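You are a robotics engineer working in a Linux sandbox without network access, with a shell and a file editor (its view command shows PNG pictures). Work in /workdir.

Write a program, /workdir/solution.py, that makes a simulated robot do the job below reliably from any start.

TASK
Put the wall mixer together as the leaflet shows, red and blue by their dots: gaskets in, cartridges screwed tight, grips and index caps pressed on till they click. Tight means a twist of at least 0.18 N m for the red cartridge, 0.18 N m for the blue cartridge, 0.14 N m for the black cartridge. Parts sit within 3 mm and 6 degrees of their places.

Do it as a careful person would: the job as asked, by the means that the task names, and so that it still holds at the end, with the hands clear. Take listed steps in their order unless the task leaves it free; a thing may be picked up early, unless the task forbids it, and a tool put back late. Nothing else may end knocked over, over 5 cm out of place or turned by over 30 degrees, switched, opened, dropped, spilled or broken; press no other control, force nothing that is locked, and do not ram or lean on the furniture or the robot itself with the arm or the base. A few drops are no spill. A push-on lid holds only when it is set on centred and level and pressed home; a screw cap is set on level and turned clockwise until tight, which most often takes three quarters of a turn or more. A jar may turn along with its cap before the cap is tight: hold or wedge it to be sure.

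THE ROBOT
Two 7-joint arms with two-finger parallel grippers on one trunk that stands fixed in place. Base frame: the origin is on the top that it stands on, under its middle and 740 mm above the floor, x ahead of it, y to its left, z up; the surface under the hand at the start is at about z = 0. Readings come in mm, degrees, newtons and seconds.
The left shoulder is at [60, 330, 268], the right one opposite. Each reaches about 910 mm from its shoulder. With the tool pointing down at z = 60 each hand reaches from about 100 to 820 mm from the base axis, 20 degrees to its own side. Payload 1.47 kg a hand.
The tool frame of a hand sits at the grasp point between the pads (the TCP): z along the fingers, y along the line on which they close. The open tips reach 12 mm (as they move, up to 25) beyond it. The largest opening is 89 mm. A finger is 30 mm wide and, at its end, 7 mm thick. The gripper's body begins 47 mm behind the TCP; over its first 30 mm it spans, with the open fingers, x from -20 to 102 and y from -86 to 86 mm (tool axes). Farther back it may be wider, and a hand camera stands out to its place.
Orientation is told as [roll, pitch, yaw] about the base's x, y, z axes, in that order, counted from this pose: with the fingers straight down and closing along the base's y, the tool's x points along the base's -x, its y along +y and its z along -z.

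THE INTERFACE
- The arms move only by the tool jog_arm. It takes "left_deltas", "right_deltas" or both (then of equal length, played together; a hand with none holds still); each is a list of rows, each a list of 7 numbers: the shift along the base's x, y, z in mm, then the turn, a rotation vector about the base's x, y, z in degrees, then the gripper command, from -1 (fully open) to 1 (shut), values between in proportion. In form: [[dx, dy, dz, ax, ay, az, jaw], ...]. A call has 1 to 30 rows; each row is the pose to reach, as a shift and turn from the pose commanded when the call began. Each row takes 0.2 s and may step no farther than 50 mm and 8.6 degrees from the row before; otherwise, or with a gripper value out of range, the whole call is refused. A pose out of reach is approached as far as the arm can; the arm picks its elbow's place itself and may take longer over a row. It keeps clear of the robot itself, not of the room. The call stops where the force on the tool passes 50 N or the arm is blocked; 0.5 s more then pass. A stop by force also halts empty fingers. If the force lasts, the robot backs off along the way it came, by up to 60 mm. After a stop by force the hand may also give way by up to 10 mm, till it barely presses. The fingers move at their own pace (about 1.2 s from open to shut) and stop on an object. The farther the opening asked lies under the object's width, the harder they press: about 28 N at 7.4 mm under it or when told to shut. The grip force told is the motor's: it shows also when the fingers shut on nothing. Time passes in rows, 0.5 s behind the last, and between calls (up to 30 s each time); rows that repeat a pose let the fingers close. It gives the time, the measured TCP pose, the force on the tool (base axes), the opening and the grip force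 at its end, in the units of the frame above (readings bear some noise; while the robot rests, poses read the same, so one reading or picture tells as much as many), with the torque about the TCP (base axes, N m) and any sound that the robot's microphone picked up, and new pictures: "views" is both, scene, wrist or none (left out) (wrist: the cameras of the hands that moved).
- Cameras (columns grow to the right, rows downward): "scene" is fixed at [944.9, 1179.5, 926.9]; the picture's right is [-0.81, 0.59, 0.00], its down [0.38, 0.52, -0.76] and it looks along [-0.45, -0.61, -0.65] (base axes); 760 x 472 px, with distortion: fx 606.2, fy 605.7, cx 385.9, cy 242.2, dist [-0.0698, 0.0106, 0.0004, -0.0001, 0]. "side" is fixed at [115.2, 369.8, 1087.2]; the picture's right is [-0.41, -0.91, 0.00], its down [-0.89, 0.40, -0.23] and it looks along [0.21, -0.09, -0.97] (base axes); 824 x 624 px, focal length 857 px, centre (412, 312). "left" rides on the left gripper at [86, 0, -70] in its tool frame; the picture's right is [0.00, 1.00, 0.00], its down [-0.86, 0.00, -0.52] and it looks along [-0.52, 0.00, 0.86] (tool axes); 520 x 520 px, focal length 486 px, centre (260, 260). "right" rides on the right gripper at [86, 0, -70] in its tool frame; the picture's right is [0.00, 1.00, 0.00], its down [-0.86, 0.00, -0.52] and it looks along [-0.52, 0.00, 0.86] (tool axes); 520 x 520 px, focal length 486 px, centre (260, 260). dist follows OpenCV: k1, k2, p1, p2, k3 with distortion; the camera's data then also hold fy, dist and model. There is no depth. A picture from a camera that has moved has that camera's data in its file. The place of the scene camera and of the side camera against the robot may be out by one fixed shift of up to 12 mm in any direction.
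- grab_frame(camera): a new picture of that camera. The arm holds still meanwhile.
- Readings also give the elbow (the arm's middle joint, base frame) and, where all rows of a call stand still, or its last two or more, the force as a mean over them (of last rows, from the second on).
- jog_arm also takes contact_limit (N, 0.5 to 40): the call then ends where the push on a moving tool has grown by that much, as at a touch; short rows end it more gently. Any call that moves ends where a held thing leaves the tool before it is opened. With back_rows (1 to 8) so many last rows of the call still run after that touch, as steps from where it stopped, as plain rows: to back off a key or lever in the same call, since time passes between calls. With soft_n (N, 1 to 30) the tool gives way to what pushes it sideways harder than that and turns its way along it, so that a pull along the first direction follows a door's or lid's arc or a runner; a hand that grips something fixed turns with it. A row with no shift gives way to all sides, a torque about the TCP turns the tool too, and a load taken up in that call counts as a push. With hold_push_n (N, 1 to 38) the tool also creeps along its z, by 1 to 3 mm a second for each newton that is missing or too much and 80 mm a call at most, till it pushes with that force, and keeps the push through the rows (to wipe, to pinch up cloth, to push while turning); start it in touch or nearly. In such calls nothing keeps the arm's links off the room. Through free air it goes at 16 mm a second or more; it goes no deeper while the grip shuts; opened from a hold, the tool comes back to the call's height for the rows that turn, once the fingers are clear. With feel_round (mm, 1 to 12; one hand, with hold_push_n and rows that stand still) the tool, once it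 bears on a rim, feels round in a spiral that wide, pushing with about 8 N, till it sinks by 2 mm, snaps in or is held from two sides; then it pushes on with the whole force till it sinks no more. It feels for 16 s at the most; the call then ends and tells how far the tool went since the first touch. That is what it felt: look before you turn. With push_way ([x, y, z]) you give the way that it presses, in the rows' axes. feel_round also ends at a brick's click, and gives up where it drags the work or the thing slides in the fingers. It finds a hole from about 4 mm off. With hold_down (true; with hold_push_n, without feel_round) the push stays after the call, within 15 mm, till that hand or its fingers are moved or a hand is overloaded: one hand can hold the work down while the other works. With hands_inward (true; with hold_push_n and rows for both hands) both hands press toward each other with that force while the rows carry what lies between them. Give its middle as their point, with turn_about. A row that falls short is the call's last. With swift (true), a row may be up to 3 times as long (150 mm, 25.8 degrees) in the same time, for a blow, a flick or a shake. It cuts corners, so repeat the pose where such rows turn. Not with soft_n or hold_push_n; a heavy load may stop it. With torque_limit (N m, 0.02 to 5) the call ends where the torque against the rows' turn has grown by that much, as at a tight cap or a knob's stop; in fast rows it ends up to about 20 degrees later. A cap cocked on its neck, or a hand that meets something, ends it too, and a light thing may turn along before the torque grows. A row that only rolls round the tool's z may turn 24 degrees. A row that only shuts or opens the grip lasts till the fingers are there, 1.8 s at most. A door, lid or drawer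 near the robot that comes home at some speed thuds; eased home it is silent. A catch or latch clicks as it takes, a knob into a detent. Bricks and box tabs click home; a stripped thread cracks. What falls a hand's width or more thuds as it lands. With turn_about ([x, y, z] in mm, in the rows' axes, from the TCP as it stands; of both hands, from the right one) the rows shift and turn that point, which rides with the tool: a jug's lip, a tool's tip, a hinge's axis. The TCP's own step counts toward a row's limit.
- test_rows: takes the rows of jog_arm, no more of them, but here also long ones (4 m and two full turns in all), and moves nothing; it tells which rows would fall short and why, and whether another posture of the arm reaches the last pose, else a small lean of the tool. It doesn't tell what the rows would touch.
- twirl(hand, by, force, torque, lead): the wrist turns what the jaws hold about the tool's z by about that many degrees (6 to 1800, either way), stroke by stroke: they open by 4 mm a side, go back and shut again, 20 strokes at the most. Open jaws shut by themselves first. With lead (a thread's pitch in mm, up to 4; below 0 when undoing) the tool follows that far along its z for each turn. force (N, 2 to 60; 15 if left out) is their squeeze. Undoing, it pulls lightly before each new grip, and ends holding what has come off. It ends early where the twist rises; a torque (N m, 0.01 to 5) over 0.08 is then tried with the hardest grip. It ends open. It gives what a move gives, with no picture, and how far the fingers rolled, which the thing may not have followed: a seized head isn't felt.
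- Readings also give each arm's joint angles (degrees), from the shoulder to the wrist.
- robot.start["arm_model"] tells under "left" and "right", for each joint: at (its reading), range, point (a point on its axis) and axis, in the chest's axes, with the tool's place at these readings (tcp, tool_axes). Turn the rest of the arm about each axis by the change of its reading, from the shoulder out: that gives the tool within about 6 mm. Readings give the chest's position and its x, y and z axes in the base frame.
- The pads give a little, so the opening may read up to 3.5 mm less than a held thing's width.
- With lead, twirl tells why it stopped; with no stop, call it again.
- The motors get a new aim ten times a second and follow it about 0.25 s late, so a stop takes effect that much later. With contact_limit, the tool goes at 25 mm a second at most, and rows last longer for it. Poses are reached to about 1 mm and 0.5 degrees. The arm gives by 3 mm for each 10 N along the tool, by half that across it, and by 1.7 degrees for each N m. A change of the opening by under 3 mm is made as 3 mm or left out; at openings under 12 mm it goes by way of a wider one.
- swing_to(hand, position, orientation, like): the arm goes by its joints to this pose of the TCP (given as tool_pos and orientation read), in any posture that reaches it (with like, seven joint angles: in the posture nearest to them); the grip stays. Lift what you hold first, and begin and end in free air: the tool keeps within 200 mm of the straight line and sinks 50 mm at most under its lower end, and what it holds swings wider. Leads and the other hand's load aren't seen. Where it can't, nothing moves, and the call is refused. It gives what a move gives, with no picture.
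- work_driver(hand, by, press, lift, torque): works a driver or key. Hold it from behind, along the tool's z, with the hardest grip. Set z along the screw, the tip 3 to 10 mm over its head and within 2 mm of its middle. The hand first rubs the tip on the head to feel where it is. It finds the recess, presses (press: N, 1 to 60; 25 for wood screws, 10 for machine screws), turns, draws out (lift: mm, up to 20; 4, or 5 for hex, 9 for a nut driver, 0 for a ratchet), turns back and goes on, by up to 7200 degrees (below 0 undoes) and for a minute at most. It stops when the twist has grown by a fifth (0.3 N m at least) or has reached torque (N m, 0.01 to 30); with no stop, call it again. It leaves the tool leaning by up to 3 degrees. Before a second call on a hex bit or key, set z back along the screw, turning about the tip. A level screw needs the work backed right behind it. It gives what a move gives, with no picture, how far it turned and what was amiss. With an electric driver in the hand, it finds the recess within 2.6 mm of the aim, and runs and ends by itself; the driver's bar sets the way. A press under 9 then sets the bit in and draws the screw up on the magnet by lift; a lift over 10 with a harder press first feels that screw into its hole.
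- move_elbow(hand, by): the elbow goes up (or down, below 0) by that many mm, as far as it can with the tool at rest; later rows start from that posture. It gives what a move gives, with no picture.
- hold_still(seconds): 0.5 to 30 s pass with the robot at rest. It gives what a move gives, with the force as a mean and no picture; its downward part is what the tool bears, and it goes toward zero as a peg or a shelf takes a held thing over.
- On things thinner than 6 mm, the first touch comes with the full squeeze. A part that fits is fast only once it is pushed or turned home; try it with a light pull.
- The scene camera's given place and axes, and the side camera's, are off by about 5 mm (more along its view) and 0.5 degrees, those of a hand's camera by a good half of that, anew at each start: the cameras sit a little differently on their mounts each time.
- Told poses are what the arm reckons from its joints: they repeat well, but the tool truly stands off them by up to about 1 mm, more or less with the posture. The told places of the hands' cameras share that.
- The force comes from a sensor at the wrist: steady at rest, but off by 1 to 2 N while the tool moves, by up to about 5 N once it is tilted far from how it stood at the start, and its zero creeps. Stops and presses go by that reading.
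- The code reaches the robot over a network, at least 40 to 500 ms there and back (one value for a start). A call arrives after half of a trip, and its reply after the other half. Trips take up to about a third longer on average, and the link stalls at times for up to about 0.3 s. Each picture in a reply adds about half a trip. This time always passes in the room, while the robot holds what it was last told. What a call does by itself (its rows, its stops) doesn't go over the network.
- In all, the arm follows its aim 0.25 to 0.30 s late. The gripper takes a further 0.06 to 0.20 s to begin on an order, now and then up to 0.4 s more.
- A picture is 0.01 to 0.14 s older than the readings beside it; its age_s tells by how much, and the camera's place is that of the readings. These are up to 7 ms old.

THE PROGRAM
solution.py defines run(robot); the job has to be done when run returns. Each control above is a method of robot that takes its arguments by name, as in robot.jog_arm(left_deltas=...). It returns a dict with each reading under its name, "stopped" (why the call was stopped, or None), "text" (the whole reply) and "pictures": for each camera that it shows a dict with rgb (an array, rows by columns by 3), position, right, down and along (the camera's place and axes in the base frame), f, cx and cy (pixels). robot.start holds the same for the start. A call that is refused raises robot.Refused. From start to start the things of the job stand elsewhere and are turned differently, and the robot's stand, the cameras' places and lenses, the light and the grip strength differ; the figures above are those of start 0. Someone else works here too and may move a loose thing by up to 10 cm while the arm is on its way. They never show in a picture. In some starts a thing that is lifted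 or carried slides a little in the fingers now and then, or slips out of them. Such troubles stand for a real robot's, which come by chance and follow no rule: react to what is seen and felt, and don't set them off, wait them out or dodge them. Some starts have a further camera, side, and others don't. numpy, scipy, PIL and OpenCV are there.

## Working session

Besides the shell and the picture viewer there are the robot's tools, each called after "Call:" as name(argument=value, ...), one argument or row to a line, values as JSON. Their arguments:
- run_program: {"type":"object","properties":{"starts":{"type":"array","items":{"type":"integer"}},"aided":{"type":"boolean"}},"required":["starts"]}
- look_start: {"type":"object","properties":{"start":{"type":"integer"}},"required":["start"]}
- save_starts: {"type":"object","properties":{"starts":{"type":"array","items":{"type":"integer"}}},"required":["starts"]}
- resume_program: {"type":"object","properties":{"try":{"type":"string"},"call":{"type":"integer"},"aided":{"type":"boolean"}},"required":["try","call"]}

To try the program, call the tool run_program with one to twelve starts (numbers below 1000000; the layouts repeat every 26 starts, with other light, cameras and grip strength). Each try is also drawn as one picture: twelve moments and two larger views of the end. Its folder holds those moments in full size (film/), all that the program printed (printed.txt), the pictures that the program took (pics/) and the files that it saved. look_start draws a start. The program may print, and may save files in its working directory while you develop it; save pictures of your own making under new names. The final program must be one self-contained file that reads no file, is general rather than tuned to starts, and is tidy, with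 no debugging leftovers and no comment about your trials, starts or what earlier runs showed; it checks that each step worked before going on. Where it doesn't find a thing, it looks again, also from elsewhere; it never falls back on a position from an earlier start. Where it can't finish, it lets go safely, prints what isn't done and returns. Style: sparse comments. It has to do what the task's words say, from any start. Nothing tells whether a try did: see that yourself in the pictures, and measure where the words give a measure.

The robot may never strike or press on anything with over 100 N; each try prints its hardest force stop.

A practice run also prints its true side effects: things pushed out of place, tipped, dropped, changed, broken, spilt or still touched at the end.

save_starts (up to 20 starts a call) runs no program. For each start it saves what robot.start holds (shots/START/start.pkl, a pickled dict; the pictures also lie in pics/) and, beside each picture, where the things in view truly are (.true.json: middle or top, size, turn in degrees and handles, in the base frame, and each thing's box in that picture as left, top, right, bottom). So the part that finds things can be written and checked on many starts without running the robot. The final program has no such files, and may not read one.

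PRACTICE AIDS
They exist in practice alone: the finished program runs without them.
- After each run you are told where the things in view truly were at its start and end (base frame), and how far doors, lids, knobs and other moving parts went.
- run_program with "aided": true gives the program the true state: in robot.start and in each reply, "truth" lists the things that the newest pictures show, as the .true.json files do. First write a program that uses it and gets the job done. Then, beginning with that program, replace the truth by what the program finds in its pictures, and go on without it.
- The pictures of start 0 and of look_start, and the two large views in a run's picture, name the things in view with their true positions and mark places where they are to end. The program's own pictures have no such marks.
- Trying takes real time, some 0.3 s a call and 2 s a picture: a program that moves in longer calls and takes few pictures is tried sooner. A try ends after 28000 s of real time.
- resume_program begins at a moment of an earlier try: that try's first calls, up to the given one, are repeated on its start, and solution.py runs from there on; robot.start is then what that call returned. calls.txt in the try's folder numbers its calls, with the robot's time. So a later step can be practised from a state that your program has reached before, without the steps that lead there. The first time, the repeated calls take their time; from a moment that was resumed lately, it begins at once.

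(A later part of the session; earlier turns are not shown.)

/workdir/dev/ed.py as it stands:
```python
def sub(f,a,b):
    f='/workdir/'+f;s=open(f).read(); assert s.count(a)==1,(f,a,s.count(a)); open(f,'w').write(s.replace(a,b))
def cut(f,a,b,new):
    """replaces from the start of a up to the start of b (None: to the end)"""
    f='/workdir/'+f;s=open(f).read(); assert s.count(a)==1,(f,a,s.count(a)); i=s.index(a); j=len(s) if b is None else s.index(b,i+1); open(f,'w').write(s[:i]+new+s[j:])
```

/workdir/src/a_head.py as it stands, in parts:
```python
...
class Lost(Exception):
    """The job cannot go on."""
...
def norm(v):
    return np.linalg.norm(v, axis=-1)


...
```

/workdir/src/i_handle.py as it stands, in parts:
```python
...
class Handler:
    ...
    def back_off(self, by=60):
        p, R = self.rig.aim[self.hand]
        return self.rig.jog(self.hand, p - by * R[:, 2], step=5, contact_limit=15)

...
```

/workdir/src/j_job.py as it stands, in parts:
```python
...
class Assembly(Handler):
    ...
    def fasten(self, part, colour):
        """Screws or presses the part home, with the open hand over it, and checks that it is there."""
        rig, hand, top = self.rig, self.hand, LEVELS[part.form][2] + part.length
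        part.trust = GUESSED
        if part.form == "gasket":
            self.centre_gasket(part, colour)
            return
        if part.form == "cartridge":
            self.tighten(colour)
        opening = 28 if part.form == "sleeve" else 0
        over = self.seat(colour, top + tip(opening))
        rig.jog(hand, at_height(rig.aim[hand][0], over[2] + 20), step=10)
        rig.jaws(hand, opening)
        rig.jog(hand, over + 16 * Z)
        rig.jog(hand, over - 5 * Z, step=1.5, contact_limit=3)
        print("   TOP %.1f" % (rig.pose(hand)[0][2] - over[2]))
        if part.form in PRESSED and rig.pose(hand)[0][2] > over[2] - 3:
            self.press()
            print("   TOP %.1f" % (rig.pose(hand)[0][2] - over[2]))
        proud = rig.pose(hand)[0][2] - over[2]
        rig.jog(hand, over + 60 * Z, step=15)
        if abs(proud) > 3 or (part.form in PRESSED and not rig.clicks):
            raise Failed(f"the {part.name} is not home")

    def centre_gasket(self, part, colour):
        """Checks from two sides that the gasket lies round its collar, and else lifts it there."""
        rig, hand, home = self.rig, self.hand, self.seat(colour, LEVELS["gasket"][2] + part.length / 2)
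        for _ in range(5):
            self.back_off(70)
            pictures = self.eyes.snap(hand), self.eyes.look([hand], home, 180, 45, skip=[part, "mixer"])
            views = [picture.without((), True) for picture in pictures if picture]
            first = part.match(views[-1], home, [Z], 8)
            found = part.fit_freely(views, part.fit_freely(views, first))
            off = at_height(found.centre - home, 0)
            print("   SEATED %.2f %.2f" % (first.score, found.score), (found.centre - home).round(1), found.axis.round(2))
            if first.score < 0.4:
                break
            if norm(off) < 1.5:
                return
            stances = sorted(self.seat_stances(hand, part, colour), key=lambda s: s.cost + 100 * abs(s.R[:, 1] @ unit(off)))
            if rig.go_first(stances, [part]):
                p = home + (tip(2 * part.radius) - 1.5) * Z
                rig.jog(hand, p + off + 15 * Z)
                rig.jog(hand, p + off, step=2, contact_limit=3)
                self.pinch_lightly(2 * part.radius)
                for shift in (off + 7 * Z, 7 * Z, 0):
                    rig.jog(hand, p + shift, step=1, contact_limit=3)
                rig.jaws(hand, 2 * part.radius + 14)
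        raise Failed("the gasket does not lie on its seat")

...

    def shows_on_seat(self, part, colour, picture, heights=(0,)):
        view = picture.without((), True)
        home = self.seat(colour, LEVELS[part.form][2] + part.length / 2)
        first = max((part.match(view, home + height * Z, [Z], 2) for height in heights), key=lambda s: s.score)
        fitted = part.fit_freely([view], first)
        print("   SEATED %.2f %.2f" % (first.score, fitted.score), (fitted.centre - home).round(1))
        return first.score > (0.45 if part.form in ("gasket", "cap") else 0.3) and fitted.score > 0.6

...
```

Call:
resume_program(
  try="038_start27",
  call=73,
  aided=true,
)

```text
start 27: the program ran to its end; ended at 542 s after 243 calls; force stops 0; side effects: none; picture: runs/042_start27/film.png
truly, at the start (base frame, mm): fibre gasket middle [212.0, -53.0, 20.0], turned -90.0 degrees; chrome sleeve middle [156.0, -327.0, 16.0], turned 150.0 degrees; fibre gasket middle [212.0, -123.0, 20.0], turned -90.0 degrees; chrome sleeve middle [68.0, -541.0, 16.0], turned 136.0 degrees; chrome sleeve middle [157.0, -530.0, 16.0], turned -60.0 degrees; red cartridge middle [287.0, -194.0, 15.0], turned 93.0 degrees; red banded grip middle [368.0, -763.0, 15.0], turned 140.0 degrees; red index cap middle [131.0, -5.0, 5.0], turned -22.0 degrees; blue cartridge middle [447.0, -158.0, 13.0], turned 11.0 degrees; blue banded grip middle [370.0, -511.0, 15.0], turned 31.0 degrees; blue index cap middle [374.0, -20.0, 5.0], turned -100.0 degrees; black cartridge middle [353.0, -94.0, 13.0], turned -37.0 degrees; black diverter grip middle [249.0, -609.0, 14.0], turned 8.0 degrees; wall mixer leaflet middle [570.0, -426.0, 133.0], turned -84.0 degrees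; cartridge block middle [238.0, -88.0, 11.0], turned -90.0 degrees; pipe elbow middle [640.0, 210.0, 24.0], turned 120.0 degrees
truly, at the end (base frame, mm): fibre gasket middle [300.0, -428.0, 98.0], turned -80.0 degrees; chrome sleeve middle [156.0, -327.0, 16.0], turned 150.0 degrees; fibre gasket middle [300.0, -272.0, 98.0], turned -108.0 degrees; chrome sleeve middle [68.0, -541.0, 16.0], turned 136.0 degrees; chrome sleeve middle [157.0, -530.0, 16.0], turned -60.0 degrees; red cartridge middle [287.0, -194.0, 15.0], turned 93.0 degrees; red banded grip middle [368.0, -763.0, 15.0], turned 140.0 degrees; red index cap middle [131.0, -5.0, 5.0], turned -22.0 degrees; blue cartridge middle [447.0, -158.0, 13.0], turned 11.0 degrees; blue banded grip middle [370.0, -511.0, 15.0], turned 31.0 degrees; blue index cap middle [374.0, -20.0, 5.0], turned -100.0 degrees; black cartridge middle [353.0, -94.0, 13.0], turned -37.0 degrees; black diverter grip middle [249.0, -609.0, 14.0], turned 8.0 degrees; wall mixer leaflet middle [570.0, -426.0, 133.0], turned -84.0 degrees; cartridge block middle [238.0, -88.0, 11.0], turned -90.0 degrees
                                                                                                                                                                                                                                                                                                                                                                                                                                                                                                                                                                                                                                                                                                                                                                                                                                                                                                                                                                                                                                                                                                                                                                                                                                                                                   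                                                                                                                                                                                                                                                                                                                                                                                                                                                                                                                                                                                                                                                                                                                                                                                                                                                                                                                                                                                                                                                                                                                                                                                                                                                                                           
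SUMMARY t=542 cpu=6
```

```bash
cd /workdir && grep -v "^   #" runs/042_start27/printed.txt | cut -c1-150 | grep -v '^ *$' | uniq -f 2
```

```text
   pic 0 centre_gasket fibre gasket [  4.7  -0.3 100. ] t10;
   SEATED 0.64 0.89 [ 4.7 -0.4  3.2] [0.36 0.07 0.93]
   pic 2 centre_gasket fibre gasket [-0.3 -0.3 98. ] t0;
   SEATED 0.72 0.86 [-0.4  0.6  0.7] [-0.04  0.06  1.  ]
STEP gasket blue 1.200
   pic 4 centre_gasket fibre gasket [-0.3  0.7 98. ] t0;
   SEATED 0.73 0.85 [-0.7  0.8  0.8] [-0.07  0.07  0.99]
STEP gasket blue -1.600
   pic 6 centre_gasket fibre gasket [ -2.3  -0.3 100. ] t7;
   SEATED 0.80 0.79 [-2.7 -0.9 -0.4] [-0.13  0.01  0.99]
   pic 8 centre_gasket fibre gasket [-0.3 -0.3 98. ] t0;
   SEATED 0.76 0.88 [-0.7  0.2  0.2] [-0.09  0.01  1.  ]
STEP gasket blue 020
   pic 10 centre_gasket fibre gasket [-0.3 -0.3 98. ] t0;
   SEATED 0.77 0.78 [-0.9 -0.5 -0.6] [-0.01 -0.06  1.  ]
STEP gasket blue 2.200
   pic 12 centre_gasket fibre gasket [-0.3 -0.3 98. ] t0;
   SEATED 0.75 0.81 [-0.8  0.4 -0.4] [-0.01  0.04  1.  ]
STEP gasket blue -2-20
   pic 14 centre_gasket fibre gasket [ -2.3  -2.3 100. ] t8;
   SEATED 0.79 0.83 [-2.8 -1.6  1.9] [-0.12 -0.04  0.99]
   pic 16 centre_gasket fibre gasket [-0.3 -0.3 98. ] t0;
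   SEATED 0.77 0.83 [ 0.1 -0.1  0.5] [ 0.03 -0.06  1.  ]
STEP gasket blue 0-1.40
   pic 18 centre_gasket fibre gasket [-0.3 -1.3 99. ] t5;
   SEATED 0.77 0.90 [ 0.1 -1.1  1.2] [ 0.   -0.09  1.  ]
STEP gasket blue 300
   pic 20 centre_gasket fibre gasket [  2.7  -0.3 100. ] t8;
   SEATED 0.68 0.84 [2.8 0.2 4.6] [ 0.2  -0.    0.98]
   pic 22 centre_gasket fibre gasket [-0.3 -0.3 98. ] t0;
   SEATED 0.76 0.80 [-0.1 -0.   0.7] [ 0.01 -0.02  1.  ]
STEP gasket blue 1.31.30
   pic 24 centre_gasket fibre gasket [  0.7   0.7 100. ] t7;
   SEATED 0.68 0.81 [1.3 1.7 3.5] [0.13 0.24 0.96]
   pic 26 centre_gasket fibre gasket [ -0.3  -1.3 100. ] t7;
   SEATED 0.78 0.81 [-0.4 -1.3  2.5] [-0.17 -0.12  0.98]
STEP gasket blue -520
   pic 28 centre_gasket fibre gasket [ -6.3   1.7 100. ] t13;
   SEATED 0.69 0.83 [-6.2  2.   1.4] [-0.19  0.07  0.98]
   pic 30 centre_gasket fibre gasket [-0.3 -0.3 98. ] t0;
   SEATED 0.77 0.81 [-0.2 -0.1  0.9] [-0.04  0.04  1.  ]
SUMMARY t=542 cpu=6 
```

```bash
cd /workdir && cat > /tmp/e.py <<'EOF'
from ed import *
sub('src/j_job.py','''        for _ in range(5):
            self.back_off(70)''','''        for tolerance in (1.7, 1.7, 2, 2.5, 3):
            self.back_off(70)''')
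sub('src/j_job.py','if norm(off) < 1.5:','if norm(found.centre - home) < tolerance:')
sub('src/j_job.py','''        if abs(proud) > 3 or''','''        if part.form == "cartridge" and proud > 3:
            raise Lost(f"the {part.name} has come tight before it is home")
        if abs(proud) > 3 or''')
sub('src/j_job.py','picture, heights=(0,)):','picture, heights):')
EOF
PYTHONPATH=dev python3 /tmp/e.py;./build dev/hook.py; for f in cartridge sleeve grip diverter cap; do echo $f; cat runs/03[48]*/printed.txt | awk -v f=$f '/^STEP/{s=$2} /TOP/&&s==f{printf "%s ",$2}'; echo; done
```

```text
1902 solution.py
cartridge
0.6 -0.2 1.0 0.7 -0.3 0.5 0.8 -0.3 0.7 0.7 -0.4 0.7 0.3 -0.3 0.5 0.3 -0.4 0.4 0.2 -0.3 0.4 0.5 -0.4 0.7 0.4 -0.5 0.8 0.8 -0.1 0.8 0.5 -0.4 0.6 0.5 -0.4 0.6 0.7 -0.3 3.6 0.5 -0.4 0.4 
sleeve
0.7 0.4 0.6 0.4 0.2 0.3 0.4 0.3 0.5 0.4 0.5 0.6 0.1 0.2 0.2 -0.1 0.3 0.1 0.3 0.1 0.2 0.4 0.2 0.5 0.4 0.4 0.2 0.5 0.6 0.8 -0.2 0.3 0.4 0.5 0.5 0.2 0.2 0.1 0.2 
grip
1.5 -0.0 1.4 -0.0 1.4 0.1 0.2 -0.0 1.6 -0.2 1.3 -0.1 1.6 -0.0 1.3 -0.1 1.2 -0.1 1.3 -0.1 1.1 -0.4 1.2 -0.4 1.4 -0.0 1.3 0.1 0.2 -0.1 1.3 -0.0 1.3 -0.2 1.1 -0.2 1.8 0.3 0.6 0.3 1.3 -0.1 1.2 -0.2 0.1 -0.2 1.2 -0.3 1.3 -0.2 1.4 -0.0 
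diverter
2.0 0.2 1.6 -0.1 1.8 -0.0 0.5 -0.0 1.6 -0.2 1.3 -0.3 1.6 -0.1 1.7 0.1 1.6 -0.1 1.9 0.4 0.2 -0.3 0.2 -0.0 1.5 0.2 
cap
2.1 0.3 0.8 0.3 0.7 0.2 1.8 0.2 2.3 0.1 0.8 0.2 0.9 0.1 1.9 0.2 0.9 0.2 0.9 0.4 1.7 -0.1 1.7 -0.2 1.8 -0.1 1.9 -0.1 2.2 -0.0 2.2 0.1 1.9 0.1 2.0 0.2 2.2 0.3 2.1 0.4 0.8 -0.1 0.9 -0.0 1.7 -0.0 1.6 -0.2 1.8 -0.0 1.0 0.1 
```

Call:
run_program(
  starts=[27,28,29,30,31,32,33,34],
  aided=true,
)

```text
start 27: the program ran to its end; ended at 1497 s after 548 calls; force stops 0; side effects: none; picture: runs/043_start27/film.png
truly, at the start (base frame, mm): fibre gasket middle [212.0, -53.0, 20.0], turned -90.0 degrees; chrome sleeve middle [156.0, -327.0, 16.0], turned 150.0 degrees; fibre gasket middle [212.0, -123.0, 20.0], turned -90.0 degrees; chrome sleeve middle [68.0, -541.0, 16.0], turned 136.0 degrees; chrome sleeve middle [157.0, -530.0, 16.0], turned -60.0 degrees; red cartridge middle [287.0, -194.0, 15.0], turned 93.0 degrees; red banded grip middle [368.0, -763.0, 15.0], turned 140.0 degrees; red index cap middle [131.0, -5.0, 5.0], turned -22.0 degrees; blue cartridge middle [447.0, -158.0, 13.0], turned 11.0 degrees; blue banded grip middle [370.0, -511.0, 15.0], turned 31.0 degrees; blue index cap middle [374.0, -20.0, 5.0], turned -100.0 degrees; black cartridge middle [353.0, -94.0, 13.0], turned -37.0 degrees; black diverter grip middle [249.0, -609.0, 14.0], turned 8.0 degrees; wall mixer leaflet middle [570.0, -426.0, 133.0], turned -84.0 degrees; cartridge block middle [238.0, -88.0, 11.0], turned -90.0 degrees; pipe elbow middle [640.0, 210.0, 24.0], turned 120.0 degrees
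truly, at the end (base frame, mm): fibre gasket middle [300.0, -428.0, 98.0], turned -135.0 degrees; chrome sleeve middle [301.0, -350.0, 104.0], turned 179.0 degrees; fibre gasket middle [300.0, -272.0, 98.0], turned -105.0 degrees; chrome sleeve middle [301.0, -428.0, 104.0], turned -164.0 degrees; chrome sleeve middle [301.0, -272.0, 104.0], turned -117.0 degrees; red cartridge middle [300.0, -272.0, 112.0], turned 90.0 degrees; red banded grip middle [300.0, -272.0, 142.0], turned -113.0 degrees; red index cap middle [300.0, -272.0, 156.0], turned -58.0 degrees; blue cartridge middle [300.0, -428.0, 112.0], turned 27.0 degrees; blue banded grip middle [300.0, -428.0, 142.0], turned 30.0 degrees; blue index cap middle [300.0, -428.0, 156.0], turned 153.0 degrees; black cartridge middle [300.0, -350.0, 111.0], turned 136.0 degrees; black diverter grip middle [300.0, -350.0, 140.0], turned 53.0 degrees
                                                                                                                                                                                                                                                                                                                                                                                                                                                                                                                                                                                                                                                                                                                                                                                                                                                                                                                                                                                                                                                                                                                                                                                                                                                                                                                                                                                                                                                                                                                                          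                                                                                                                                                                                                                                                                                                                                                                                                                                                                                                                                                                                                                                                                                            
SUMMARY t=1497 cpu=132 [cartridge red 1 #114] the part slipped out of the fingers | [sleeve red 0 #268] something stands on the spot that seemed free | [sleeve red 1 #270] the part slipped out of the fingers | [sleeve black 0 #342] unconfirmed sleeve | [sleeve black 1 #357] unconfirmed sleeve | [cap red 0 #492] the part slipped out of the fingers

start 28: the program ran to its end; ended at 1237 s after 431 calls; force stops 0; side effects: none; picture: runs/043_start28/film.png
truly, at the start (base frame, mm): fibre gasket middle [660.0, -278.0, 20.0], turned 148.0 degrees; chrome sleeve middle [470.0, -167.0, 16.0], turned -6.0 degrees; fibre gasket middle [601.0, -241.0, 20.0], turned 148.0 degrees; chrome sleeve middle [405.0, 16.0, 16.0], turned -140.0 degrees; chrome sleeve middle [58.0, -176.0, 16.0], turned 146.0 degrees; red cartridge middle [544.0, -383.0, 15.0], turned -42.0 degrees; red banded grip middle [218.0, -82.0, 15.0], turned 124.0 degrees; red index cap middle [710.0, -479.0, 5.0], turned -38.0 degrees; blue cartridge middle [642.0, -523.0, 13.0], turned 177.0 degrees; blue banded grip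 middle [189.0, -277.0, 15.0], turned -25.0 degrees; blue index cap middle [667.0, -621.0, 5.0], turned 109.0 degrees; black cartridge middle [591.0, -428.0, 13.0], turned -10.0 degrees; black diverter grip middle [325.0, -86.0, 14.0], turned 172.0 degrees; wall mixer leaflet middle [317.0, -561.0, 133.0], turned 151.0 degrees; cartridge block middle [617.0, -281.0, 11.0], turned 148.0 degrees
truly, at the end (base frame, mm): fibre gasket middle [445.0, -373.0, 98.0], turned 131.0 degrees; chrome sleeve middle [390.0, -318.0, 104.0], turned -21.0 degrees; fibre gasket middle [334.0, -263.0, 98.0], turned 149.0 degrees; chrome sleeve middle [334.0, -262.0, 104.0], turned -170.0 degrees; chrome sleeve middle [444.0, -373.0, 104.0], turned -19.0 degrees; red cartridge middle [444.0, -373.0, 112.0], turned -63.0 degrees; red banded grip middle [444.0, -373.0, 142.0], turned 79.0 degrees; red index cap middle [444.0, -373.0, 156.0], turned -83.0 degrees; blue cartridge middle [334.0, -263.0, 112.0], turned 104.0 degrees; blue banded grip middle [334.0, -263.0, 142.0], turned -15.0 degrees; blue index cap middle [334.0, -263.0, 156.0], turned 64.0 degrees; black cartridge middle [389.0, -318.0, 111.0], turned 121.0 degrees; black diverter grip middle [389.0, -318.0, 140.0], turned 158.0 degrees
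                                                                                                                                                                                                                                                                                                                                                                                                                                                                                                                                                                                                                                                                                                                                                                                                                                                                                                                                                                                                                                                                                                                                                                                                                                                                                                                                                                                                                                                                                                                                                                                                                                                                                                                                                                                                                                                                                                                                                                                                                                                                                                                                                                                                                                                                                                                                                                                                                                                                                                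                                                                            
SUMMARY t=1237 cpu=69

start 29: the program ran to its end; ended at 1064 s after 378 calls; force stops 0; side effects: none; picture: runs/043_start29/film.png
truly, at the start (base frame, mm): fibre gasket middle [161.0, -99.0, 20.0], turned -122.0 degrees; chrome sleeve middle [111.0, -449.0, 16.0], turned 90.0 degrees; fibre gasket middle [123.0, -158.0, 20.0], turned -122.0 degrees; chrome sleeve middle [82.0, -520.0, 16.0], turned -151.0 degrees; chrome sleeve middle [186.0, -437.0, 16.0], turned -68.0 degrees; red cartridge middle [338.0, -187.0, 13.0], turned -129.0 degrees; red banded grip middle [269.0, -742.0, 15.0], turned 104.0 degrees; red index cap middle [314.0, 30.0, 5.0], turned -88.0 degrees; blue cartridge middle [353.0, -78.0, 13.0], turned 54.0 degrees; blue banded grip middle [340.0, -555.0, 15.0], turned -45.0 degrees; blue index cap middle [352.0, -20.0, 5.0], turned 123.0 degrees; black cartridge middle [189.0, -158.0, 32.0], turned -88.0 degrees; black diverter grip middle [194.0, -636.0, 14.0], turned 95.0 degrees; pipe elbow middle [640.0, 210.0, 24.0], turned 120.0 degrees; cartridge block middle [164.0, -143.0, 11.0], turned -122.0 degrees; wall mixer leaflet middle [517.0, -392.0, 133.0], turned -92.0 degrees
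truly, at the end (base frame, mm): fibre gasket middle [300.0, -428.0, 98.0], turned -135.0 degrees; chrome sleeve middle [111.0, -449.0, 16.0], turned 90.0 degrees; fibre gasket middle [300.0, -272.0, 98.0], turned -136.0 degrees; chrome sleeve middle [82.0, -520.0, 16.0], turned -151.0 degrees; chrome sleeve middle [186.0, -437.0, 16.0], turned -68.0 degrees; red cartridge middle [300.0, -272.0, 112.0], turned -55.0 degrees; red banded grip middle [269.0, -742.0, 15.0], turned 104.0 degrees; red index cap middle [314.0, 30.0, 5.0], turned -88.0 degrees; blue cartridge middle [353.0, -78.0, 13.0], turned 54.0 degrees; blue banded grip middle [340.0, -555.0, 15.0], turned -45.0 degrees; blue index cap middle [352.0, -20.0, 5.0], turned 123.0 degrees; black cartridge middle [300.0, -350.0, 114.0], turned 130.0 degrees; black diverter grip middle [194.0, -636.0, 14.0], turned 95.0 degrees
                                                                                                                                                                                                                                                                                                                                                                                                                                                                                                                                                                                                                                                                                                                                                                                                                                                                                                                                                                                                                                                                                                                                                                                                                                                                                                                                                                                                                                                       
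SUMMARY t=1064 cpu=127 [cartridge black 0 #178] the cartridge does not come tight | [cartridge black 2 #196] the black cartridge is caught on something | [cartridge black 4 #211] the black cartridge is caught on something | [cartridge black 6 #226] the black cartridge is caught on something | [cartridge black 8 #241] the black cartridge is caught on something | [cartridge black 10 #256] the black cartridge is caught on something | [cartridge black 12 #271] the black cartridge is caught on something | [cartridge black 14 #286] the black cartridge is caught on something | [cartridge black 16 #301] the black cartridge is caught on something | [cartridge black 18 #316] the black cartridge is caught on something | [cartridge black 20 #331] the black cartridge is caught on something | [cartridge black 22 #346] the black cartridge is caught on something | [cartridge black 24 #361] the black cartridge is caught on something | [cartridge black 26 #376] the black cartridge is caught on something | [cartridge black 27 #377] Stopped: too many tries have failed. Not done: cartridge on the black

start 30: the program ran to its end; ended at 1128 s after 413 calls; force stops 0; side effects: none; picture: runs/043_start30/film.png
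truly, at the start (base frame, mm): fibre gasket middle [312.0, 550.0, 20.0], turned -130.0 degrees; chrome sleeve middle [143.0, 145.0, 16.0], turned -170.0 degrees; fibre gasket middle [268.0, 496.0, 20.0], turned -130.0 degrees; chrome sleeve middle [280.0, 79.0, 16.0], turned 15.0 degrees; chrome sleeve middle [35.0, 223.0, 16.0], turned -52.0 degrees; red cartridge middle [446.0, 404.0, 13.0], turned 114.0 degrees; red banded grip middle [148.0, -108.0, 15.0], turned 86.0 degrees; red index cap middle [415.0, 659.0, 5.0], turned 147.0 degrees; blue cartridge middle [553.0, 524.0, 13.0], turned -56.0 degrees; blue banded grip middle [76.0, 53.0, 15.0], turned -133.0 degrees; blue index cap middle [722.0, 475.0, 5.0], turned -144.0 degrees; black cartridge middle [332.0, 488.0, 32.0], turned -96.0 degrees; black diverter grip middle [300.0, -50.0, 14.0], turned 119.0 degrees; wall mixer leaflet middle [589.0, 124.0, 133.0], turned -144.0 degrees; cartridge block middle [310.0, 506.0, 11.0], turned -130.0 degrees
truly, at the end (base frame, mm): fibre gasket middle [373.0, 303.0, 98.0], turned -143.0 degrees; chrome sleeve middle [263.0, 192.0, 104.0], turned -169.0 degrees; fibre gasket middle [263.0, 193.0, 98.0], turned -146.0 degrees; chrome sleeve middle [319.0, 247.0, 104.0], turned 45.0 degrees; chrome sleeve middle [373.0, 303.0, 104.0], turned 34.0 degrees; red cartridge middle [373.0, 303.0, 112.0], turned -109.0 degrees; red banded grip middle [373.0, 303.0, 142.0], turned 116.0 degrees; red index cap middle [373.0, 303.0, 156.0], turned 42.0 degrees; blue cartridge middle [263.0, 192.0, 112.0], turned 119.0 degrees; blue banded grip middle [263.0, 192.0, 142.0], turned -118.0 degrees; blue index cap middle [263.0, 192.0, 156.0], turned 110.0 degrees; black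 cartridge middle [318.0, 247.0, 111.0], turned -103.0 degrees; black diverter grip middle [318.0, 247.0, 140.0], turned 119.0 degrees
                                                                                                                                                                                                                                                                                                                                                                                                                                                                                                                                                                                                                                                                                                                                                                                                                                                                                                                                                                                                                                                                                                                                                                                                                                                                                                                                                                                                                                                                                                                                                                                                                                                                                                                                                                                                                                                                                                                                                                                                                                                                                                                                                                                                                                                                                                                                                         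                                                                                                                                                         
SUMMARY t=1128 cpu=54 [cartridge red 1 #147] the part slipped out of the fingers

start 31: the program ran to its end; ended at 1268 s after 452 calls; force stops 0; side effects: none; picture: runs/043_start31/film.png
truly, at the start (base frame, mm): fibre gasket middle [501.0, 575.0, 20.0], turned -126.0 degrees; chrome sleeve middle [268.0, 286.0, 16.0], turned -141.0 degrees; fibre gasket middle [461.0, 518.0, 20.0], turned -126.0 degrees; chrome sleeve middle [205.0, 20.0, 16.0], turned -133.0 degrees; chrome sleeve middle [204.0, 319.0, 16.0], turned 29.0 degrees; red cartridge middle [458.0, 399.0, 13.0], turned -66.0 degrees; red banded grip middle [200.0, -86.0, 15.0], turned -84.0 degrees; red index cap middle [638.0, 461.0, 5.0], turned 37.0 degrees; blue cartridge middle [600.0, 534.0, 14.0], turned 37.0 degrees; blue banded grip middle [307.0, 86.0, 15.0], turned -178.0 degrees; blue index cap middle [767.0, 457.0, 5.0], turned 157.0 degrees; black cartridge middle [598.0, 358.0, 13.0], turned -170.0 degrees; black diverter grip middle [109.0, 45.0, 14.0], turned 150.0 degrees; wall mixer leaflet middle [570.0, 30.0, 133.0], turned -126.0 degrees; cartridge block middle [502.0, 532.0, 11.0], turned -126.0 degrees
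truly, at the end (base frame, mm): fibre gasket middle [334.0, 192.0, 98.0], turned 129.0 degrees; chrome sleeve middle [389.0, 248.0, 104.0], turned -141.0 degrees; fibre gasket middle [444.0, 303.0, 98.0], turned -172.0 degrees; chrome sleeve middle [444.0, 303.0, 104.0], turned -73.0 degrees; chrome sleeve middle [334.0, 193.0, 104.0], turned 0.0 degrees; red cartridge middle [444.0, 303.0, 112.0], turned 81.0 degrees; red banded grip middle [444.0, 303.0, 141.0], turned -54.0 degrees; red index cap middle [444.0, 303.0, 156.0], turned 58.0 degrees; blue cartridge middle [334.0, 192.0, 112.0], turned -68.0 degrees; blue banded grip middle [334.0, 192.0, 142.0], turned -148.0 degrees; blue index cap middle [334.0, 192.0, 156.0], turned 82.0 degrees; black cartridge middle [389.0, 247.0, 111.0], turned 31.0 degrees; black diverter grip middle [389.0, 247.0, 140.0], turned -166.0 degrees
                                                                                                                                                                                                                                                                                                                                                                                                                                                                                                                                                                                                                                                                                                                                                                                                                                                                                                                                                                                                                                                                                                                                                                                                                                                                                                                                                                                                                                                                                                                                                          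                                                                                                                                                                                                                                                                                                                                                                                                                                                                                                                                                                                                                                                                                                                                                                                                                                                                                                                                                      
SUMMARY t=1268 cpu=69 [cartridge black 0 #167] the part slipped out of the fingers

start 32: the program ran to its end; ended at 1152 s after 401 calls; force stops 0; side effects: none; picture: runs/043_start32/film.png
truly, at the start (base frame, mm): fibre gasket middle [174.0, -103.0, 20.0], turned -123.0 degrees; chrome sleeve middle [111.0, -462.0, 16.0], turned 18.0 degrees; fibre gasket middle [135.0, -162.0, 20.0], turned -123.0 degrees; chrome sleeve middle [389.0, -689.0, 16.0], turned 138.0 degrees; chrome sleeve middle [160.0, -601.0, 16.0], turned 71.0 degrees; red cartridge middle [378.0, -203.0, 13.0], turned -104.0 degrees; red banded grip middle [250.0, -747.0, 15.0], turned -145.0 degrees; red index cap middle [311.0, 3.0, 5.0], turned -146.0 degrees; blue cartridge middle [441.0, 0.0, 13.0], turned 149.0 degrees; blue banded grip middle [319.0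, -573.0, 15.0], turned -16.0 degrees; blue index cap middle [181.0, 46.0, 5.0], turned -117.0 degrees; black cartridge middle [334.0, -97.0, 13.0], turned -72.0 degrees; black diverter grip middle [197.0, -497.0, 14.0], turned -19.0 degrees; cartridge block middle [176.0, -147.0, 11.0], turned -123.0 degrees
truly, at the end (base frame, mm): fibre gasket middle [300.0, -428.0, 98.0], turned -138.0 degrees; chrome sleeve middle [300.0, -428.0, 104.0], turned 6.0 degrees; fibre gasket middle [300.0, -272.0, 98.0], turned -153.0 degrees; chrome sleeve middle [301.0, -272.0, 104.0], turned -101.0 degrees; chrome sleeve middle [300.0, -350.0, 104.0], turned 86.0 degrees; red cartridge middle [300.0, -272.0, 112.0], turned 103.0 degrees; red banded grip middle [300.0, -272.0, 142.0], turned -88.0 degrees; red index cap middle [300.0, -272.0, 156.0], turned 167.0 degrees; blue cartridge middle [300.0, -428.0, 112.0], turned 178.0 degrees; blue banded grip middle [300.0, -428.0, 142.0], turned 20.0 degrees; blue index cap middle [300.0, -428.0, 156.0], turned 180.0 degrees; black cartridge middle [300.0, -350.0, 111.0], turned 135.0 degrees; black diverter grip middle [300.0, -350.0, 140.0], turned -18.0 degrees
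                                                                                                                                                                                                                                                                                                                                                                                                                                                                                                                                                                                                                                                                                                                                                                                                                                                                                                                                                                                                                                                                                                                                                                                                                                                                                                                                                                                                                                                                                                                                                                                                                                                                                                                                                                                                                                                                                                                                                                                                                                                                                                                                                                                                                                                                                                                                                                                                                                                                                                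                      
SUMMARY t=1152 cpu=80 [grip blue 0 #327] the part slipped out of the fingers

start 33: the program ran to its end; ended at 1017 s after 335 calls; force stops 0; side effects: none; picture: runs/043_start33/film.png
truly, at the start (base frame, mm): fibre gasket middle [487.0, 670.0, 20.0], turned -122.0 degrees; chrome sleeve middle [116.0, 476.0, 16.0], turned 130.0 degrees; fibre gasket middle [450.0, 611.0, 20.0], turned -122.0 degrees; chrome sleeve middle [189.0, 200.0, 16.0], turned -80.0 degrees; chrome sleeve middle [325.0, 448.0, 16.0], turned 43.0 degrees; red cartridge middle [484.0, 561.0, 32.0], turned -122.0 degrees; red banded grip middle [156.0, 123.0, 15.0], turned -153.0 degrees; red index cap middle [632.0, 737.0, 5.0], turned 153.0 degrees; blue cartridge middle [635.0, 549.0, 13.0], turned 136.0 degrees; blue banded grip middle [329.0, 155.0, 15.0], turned 11.0 degrees; blue index cap middle [673.0, 624.0, 5.0], turned 150.0 degrees; black cartridge middle [495.0, 433.0, 16.0], turned 8.0 degrees; black diverter grip middle [237.0, 89.0, 14.0], turned 71.0 degrees; wall mixer leaflet middle [621.0, 183.0, 133.0], turned -146.0 degrees
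truly, at the end (base frame, mm): fibre gasket middle [334.0, 263.0, 98.0], turned 147.0 degrees; chrome sleeve middle [445.0, 373.0, 104.0], turned 70.0 degrees; fibre gasket middle [445.0, 374.0, 98.0], turned -133.0 degrees; chrome sleeve middle [334.0, 263.0, 104.0], turned -20.0 degrees; chrome sleeve middle [389.0, 318.0, 104.0], turned 13.0 degrees; red cartridge middle [444.0, 373.0, 112.0], turned -141.0 degrees; red banded grip middle [444.0, 373.0, 142.0], turned -48.0 degrees; red index cap middle [444.0, 373.0, 156.0], turned -163.0 degrees; blue cartridge middle [334.0, 263.0, 112.0], turned -92.0 degrees; blue banded grip middle [334.0, 263.0, 141.0], turned 11.0 degrees; blue index cap middle [334.0, 263.0, 156.0], turned 29.0 degrees; black cartridge middle [389.0, 318.0, 111.0], turned -90.0 degrees; black diverter grip middle [389.0, 318.0, 140.0], turned 86.0 degrees
                                                                                                                                                                                                                                                                                                                                                                                                                                                                                                                                                                                                                                                                                                                                                                                                                                                                                                                                                                                                                                                                                                                                                                                                                                                                                                                                                                                                                                                                                                                                                          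                                                                                                                                                                                                                                                                                                                                                                                                                                                                                                                                                                                                                                                                                                                                                                                                                                                                                                                                                                                                                  
SUMMARY t=1016 cpu=46

start 34: the program ran to its end; ended at 1251 s after 404 calls; force stops 0; side effects: none; picture: runs/043_start34/film.png
truly, at the start (base frame, mm): fibre gasket middle [555.0, 586.0, 20.0], turned -118.0 degrees; chrome sleeve middle [326.0, -8.0, 16.0], turned 84.0 degrees; fibre gasket middle [522.0, 524.0, 20.0], turned -118.0 degrees; chrome sleeve middle [489.0, 194.0, 16.0], turned 5.0 degrees; chrome sleeve middle [155.0, 100.0, 16.0], turned 129.0 degrees; red cartridge middle [588.0, 299.0, 13.0], turned 84.0 degrees; red banded grip middle [158.0, 274.0, 15.0], turned -123.0 degrees; red index cap middle [512.0, 725.0, 5.0], turned -102.0 degrees; blue cartridge middle [629.0, 372.0, 13.0], turned 173.0 degrees; blue banded grip middle [303.0, 108.0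, 15.0], turned 47.0 degrees; blue index cap middle [710.0, 606.0, 5.0], turned -1.0 degrees; black cartridge middle [678.0, 479.0, 13.0], turned 179.0 degrees; black diverter grip middle [230.0, 179.0, 14.0], turned -42.0 degrees; cartridge block middle [561.0, 543.0, 11.0], turned -118.0 degrees; wall mixer leaflet middle [679.0, 128.0, 133.0], turned -124.0 degrees
truly, at the end (base frame, mm): fibre gasket middle [479.0, 338.0, 98.0], turned -164.0 degrees; chrome sleeve middle [480.0, 338.0, 104.0], turned 163.0 degrees; fibre gasket middle [369.0, 228.0, 98.0], turned -162.0 degrees; chrome sleeve middle [425.0, 283.0, 104.0], turned 21.0 degrees; chrome sleeve middle [369.0, 227.0, 104.0], turned -171.0 degrees; red cartridge middle [479.0, 338.0, 112.0], turned -59.0 degrees; red banded grip middle [479.0, 338.0, 142.0], turned -46.0 degrees; red index cap middle [479.0, 338.0, 156.0], turned -132.0 degrees; blue cartridge middle [369.0, 228.0, 112.0], turned -49.0 degrees; blue banded grip middle [369.0, 228.0, 142.0], turned 47.0 degrees; blue index cap middle [369.0, 228.0, 156.0], turned 46.0 degrees; black cartridge middle [424.0, 283.0, 111.0], turned -60.0 degrees; black diverter grip middle [424.0, 283.0, 140.0], turned 1.0 degrees
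                                                                                                                                                                                                                                                                                                                                                                                                                                                                                                                                                                                                                                                                                                                                                                                                                                                                                                                                                                                                                                                                                                                                                                                                                                                                                                                                                                                                                                                                                                                                                                                                                                                                                                                                                                                                                                                                                                                                                                                                                                                                                                                                                                                                                                                                                                                                                                                                                                                                                                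                               
SUMMARY t=1251 cpu=77 [grip red 1 #291] the fingers missed the grip
```

```bash
cd /workdir && dev/show 043_start29 'STEP cartridge black 0' 'STEP cartridge black 2' 420 | tail -16; grep -h "twirl" runs/03[248]*/printed.txt runs/043*/printed.txt | sed "s/.*fingers rolled: [0-9.]*', 'strokes: [0-9]*'//" | sort | uniq -c;  grep -h "twirl" runs/03[248]*/printed.txt runs/043*/printed.txt | sed "s/.*fingers rolled: \([0-9]*\).*strokes: \([0-9]*\).*/\1\/\2/" | tr '\n' ' '
```

```text
#168 437 j r [188.8,-157.6,65.2] [0,-1,-178] F [-0.4,0.4,-0.4] w 25.9 25.5 c15 
#169 440 j r [189.3,-158.3,109.2] [0,-1,-178] F [-0.3,0.9,-0.7] w 25.9 25.0 c15 
#170 445 j r [299.8,-350.5,162.0] [0,0,-180] F [-0.3,0.6,-0.7] w 25.9 25.3  
#171 446 j r [300.2,-350.1,147.3] [0,0,-180] F [-0.4,0.6,-0.4] w 25.9 25.1 c4 
#172 450 j r [299.5,-350.0,133.8] [0,0,-180] F [-0.3,0.5,0.1] w 25.9 25.2 c3 ['stopped in row 12 (right hand): the force on the tool changed by as much as was asked']
FOOT 90.7
put let_go black cartridge [ 299.9 -350.   116.7] [ 0.01 -0.    1.  ] moved 237.4 
#173 451 j r [299.4,-350.0,133.7] [0,0,-180] F [-0.3,0.6,0.1] w 40.0 0.1  
#174 452 j r [300.7,-350.1,132.4] [0,0,-180] F [-0.4,0.5,-0.2] w 40.0 0.0 c5 
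#175 504 twirl r [300.8,-350.2,130.1] [0,0,-175] q [19,-7,-22,141,177,-45,174]  F [-0.1,4.7,0.2] w 29.2 28.1 {'by': 1800,'force': 15,'torque': 0.35,'lead': 1.8} ['fingers rolled: 494.0','strokes: 8','stopped: the arm has no room for the strokes']
#176 536 twirl r [300.8,-350.1,130.1] [0,0,-175] q [20,-7,-23,141,176,-45,174]  F [-0.2,0.5,0.3] w 29.2 27.8 {'by': 1800,'force': 15,'torque': 0.35,'lead': 1.8} ['fingers rolled: 2.0','strokes: 5','stopped: the arm has no room for the strokes']
#177 568 twirl r [300.7,-350.1,130.0] [0,0,-175] q [20,-7,-23,141,176,-45,174]  F [0.0,0.6,0.2] w 29.2 27.7 {'by': 1800,'force': 15,'torque': 0.35,'lead': 1.8} ['fingers rolled: 2.0','strokes: 5','stopped: the arm has no room for the strokes']
#178 599 twirl r [300.5,-350.3,130.1] [0,0,-175] q [20,-7,-23,141,177,-45,174]  F [0.0,4.6,0.2] w 29.2 28.3 {'by': 1800,'force': 15,'torque': 0.35,'lead': 1.8} ['fingers rolled: 2.0','strokes: 5','stopped: the arm has no room for the strokes']
cartridge,black seat: the cartridge does not come tight; trying again
STEP cartridge black 1
#179 601 j r [300.2,-352.8,169.9] [0,0,-175] F [-0.3,0.7,-0.1] w 29.2 0.1 c15 
      4 , 'stopped: the arm has no room for the strokes']
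     78 , 'stopped: the twist at the wrist rose to the torque asked for']
     36 ]
1082/8 960/6 132/3 960/6 109/3 1080/8 1081/8 1080/9 1010/7 62/3 1078/8 920/6 131/3 1072/9 1098/8 1020/7 84/3 960/6 108/3 1081/8 940/6 153/3 1081/9 1081/8 1080/8 920/6 142/3 990/7 107/3 950/6 131/3 1080/8 1077/8 930/6 140/3 1082/8 1082/8 1058/8 1077/9 1080/8 1083/8 1080/7 0/2 1083/8 1000/7 84/3 1010/7 66/3 1081/8 1079/8 980/6 87/3 1088/8 940/6 181/4 1040/8 1010/7 86/3 950/6 109/3 1082/8 1082/8 960/6 132/3 950/6 138/3 1081/8 920/6 133/3 950/6 134/3 960/6 109/3 1081/8 1050/7 30/2 503/6 1078/8 1069/8 960/6 133/3 1049/8 1050/7 30/2 960/6 133/3 1084/8 1080/7 1/2 1020/7 40/2 1086/8 494/8 2/5 2/5 2/5 1000/7 76/3 1067/8 1070/7 20/2 920/6 132/3 990/7 92/3 1029/8 950/6 133/3 990/7 85/3 1115/8 910/6 206/4 1082/8 1082/8 1080/8 1059/8 1071/8 
```

```bash
cd /workdir && dev/show 043_start27 'STEP sleeve red 0' 'STEP sleeve red 3' 230 | head -60
```

```text
STEP sleeve red 0
#259 816 swing r [157.0,-540.2,102.1] [0,7,-90] q [-65,-32,-3,167,2,52,-158]  dq 3 F [0.2,0.8,0.6] w 0.0 21.9  
#260 818 j r [157.1,-540.1,102.0] [0,7,-90] F [0.1,0.8,0.7] w 54.4 0.0  
put confirm sleeve [ 157.7 -529.9   15.5] [0. 0. 1.] moved 0.3 true chrome sleeve off [-0.7 -0.1  0.5] tilt 0
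PLAN right stand pitch,bank [7. 0.] tilt 7.5 held [-0.6 -0.  17.2] spare 14 cost 38 red 0 cpu 1.1
#262 820 j r [157.8,-537.5,77.4] [0,7,-90] F [0.1,0.9,0.6] w 54.4 0.0 c6 
#263 823 j r [157.4,-531.5,32.7] [0,7,-90] F [0.1,1.0,1.0] w 54.4 0.1 c5 
#264 825 j r [157.3,-531.5,32.8] [0,7,-90] F [0.0,0.9,1.2] w 40.3 26.6  
#265 826 j r [157.3,-530.7,40.3] [0,8,-90] F [-0.1,0.4,0.2] w 40.3 27.6 c15 
#266 829 j r [157.5,-537.9,92.1] [0,8,-90] F [0.3,0.8,0.2] w 38.9 27.5 c15 
put easier_after sleeve [ 351.4 -649.8   15.5] [0. 0. 1.] moved 227.8 
#267 833 j r [351.8,-651.3,83.2] [0,7,-90] F [-0.1,0.9,0.2] w 38.9 27.6  
#268 836 j r [351.7,-651.3,53.2] [0,7,-90] F [0.2,0.7,0.8] w 38.9 27.8 c5 ['stopped in row 10 (right hand): the force on the tool changed by as much as was asked']
sleeve,red seat: something stands on the spot that seemed free; trying again
STEP sleeve red 1
#269 838 j r [351.4,-657.3,93.0] [0,7,-90] F [0.1,0.7,0.1] w 38.9 27.4 c15 
put easier_after sleeve [ 231.3 -739.7   15.5] [0. 0. 1.] moved 150.0 
#270 841 j r [251.4,-726.2,82.4] [0,8,-115] F [-0.1,0.8,0.6] w 26.3 0.0  ['stopped in row 10 (right hand): the held thing left the tool']
sleeve,red seat: the part slipped out of the fingers; trying again
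STEP sleeve red 2
put let_go sleeve [ 252.1 -724.7   65.1] [-0.   -0.01  1.  ] moved 55.9 
#271 842 j r [251.1,-726.4,82.4] [0,8,-115] F [-0.1,1.1,0.3] w 40.3 0.1  
put recover sleeve [ 252.1 -724.7   17.1] [0. 0. 1.] moved 48.0 
#272 845 j r [249.9,-731.0,122.0] [0,8,-115] F [0.2,0.6,0.6] w 40.3 0.0 c15 
```

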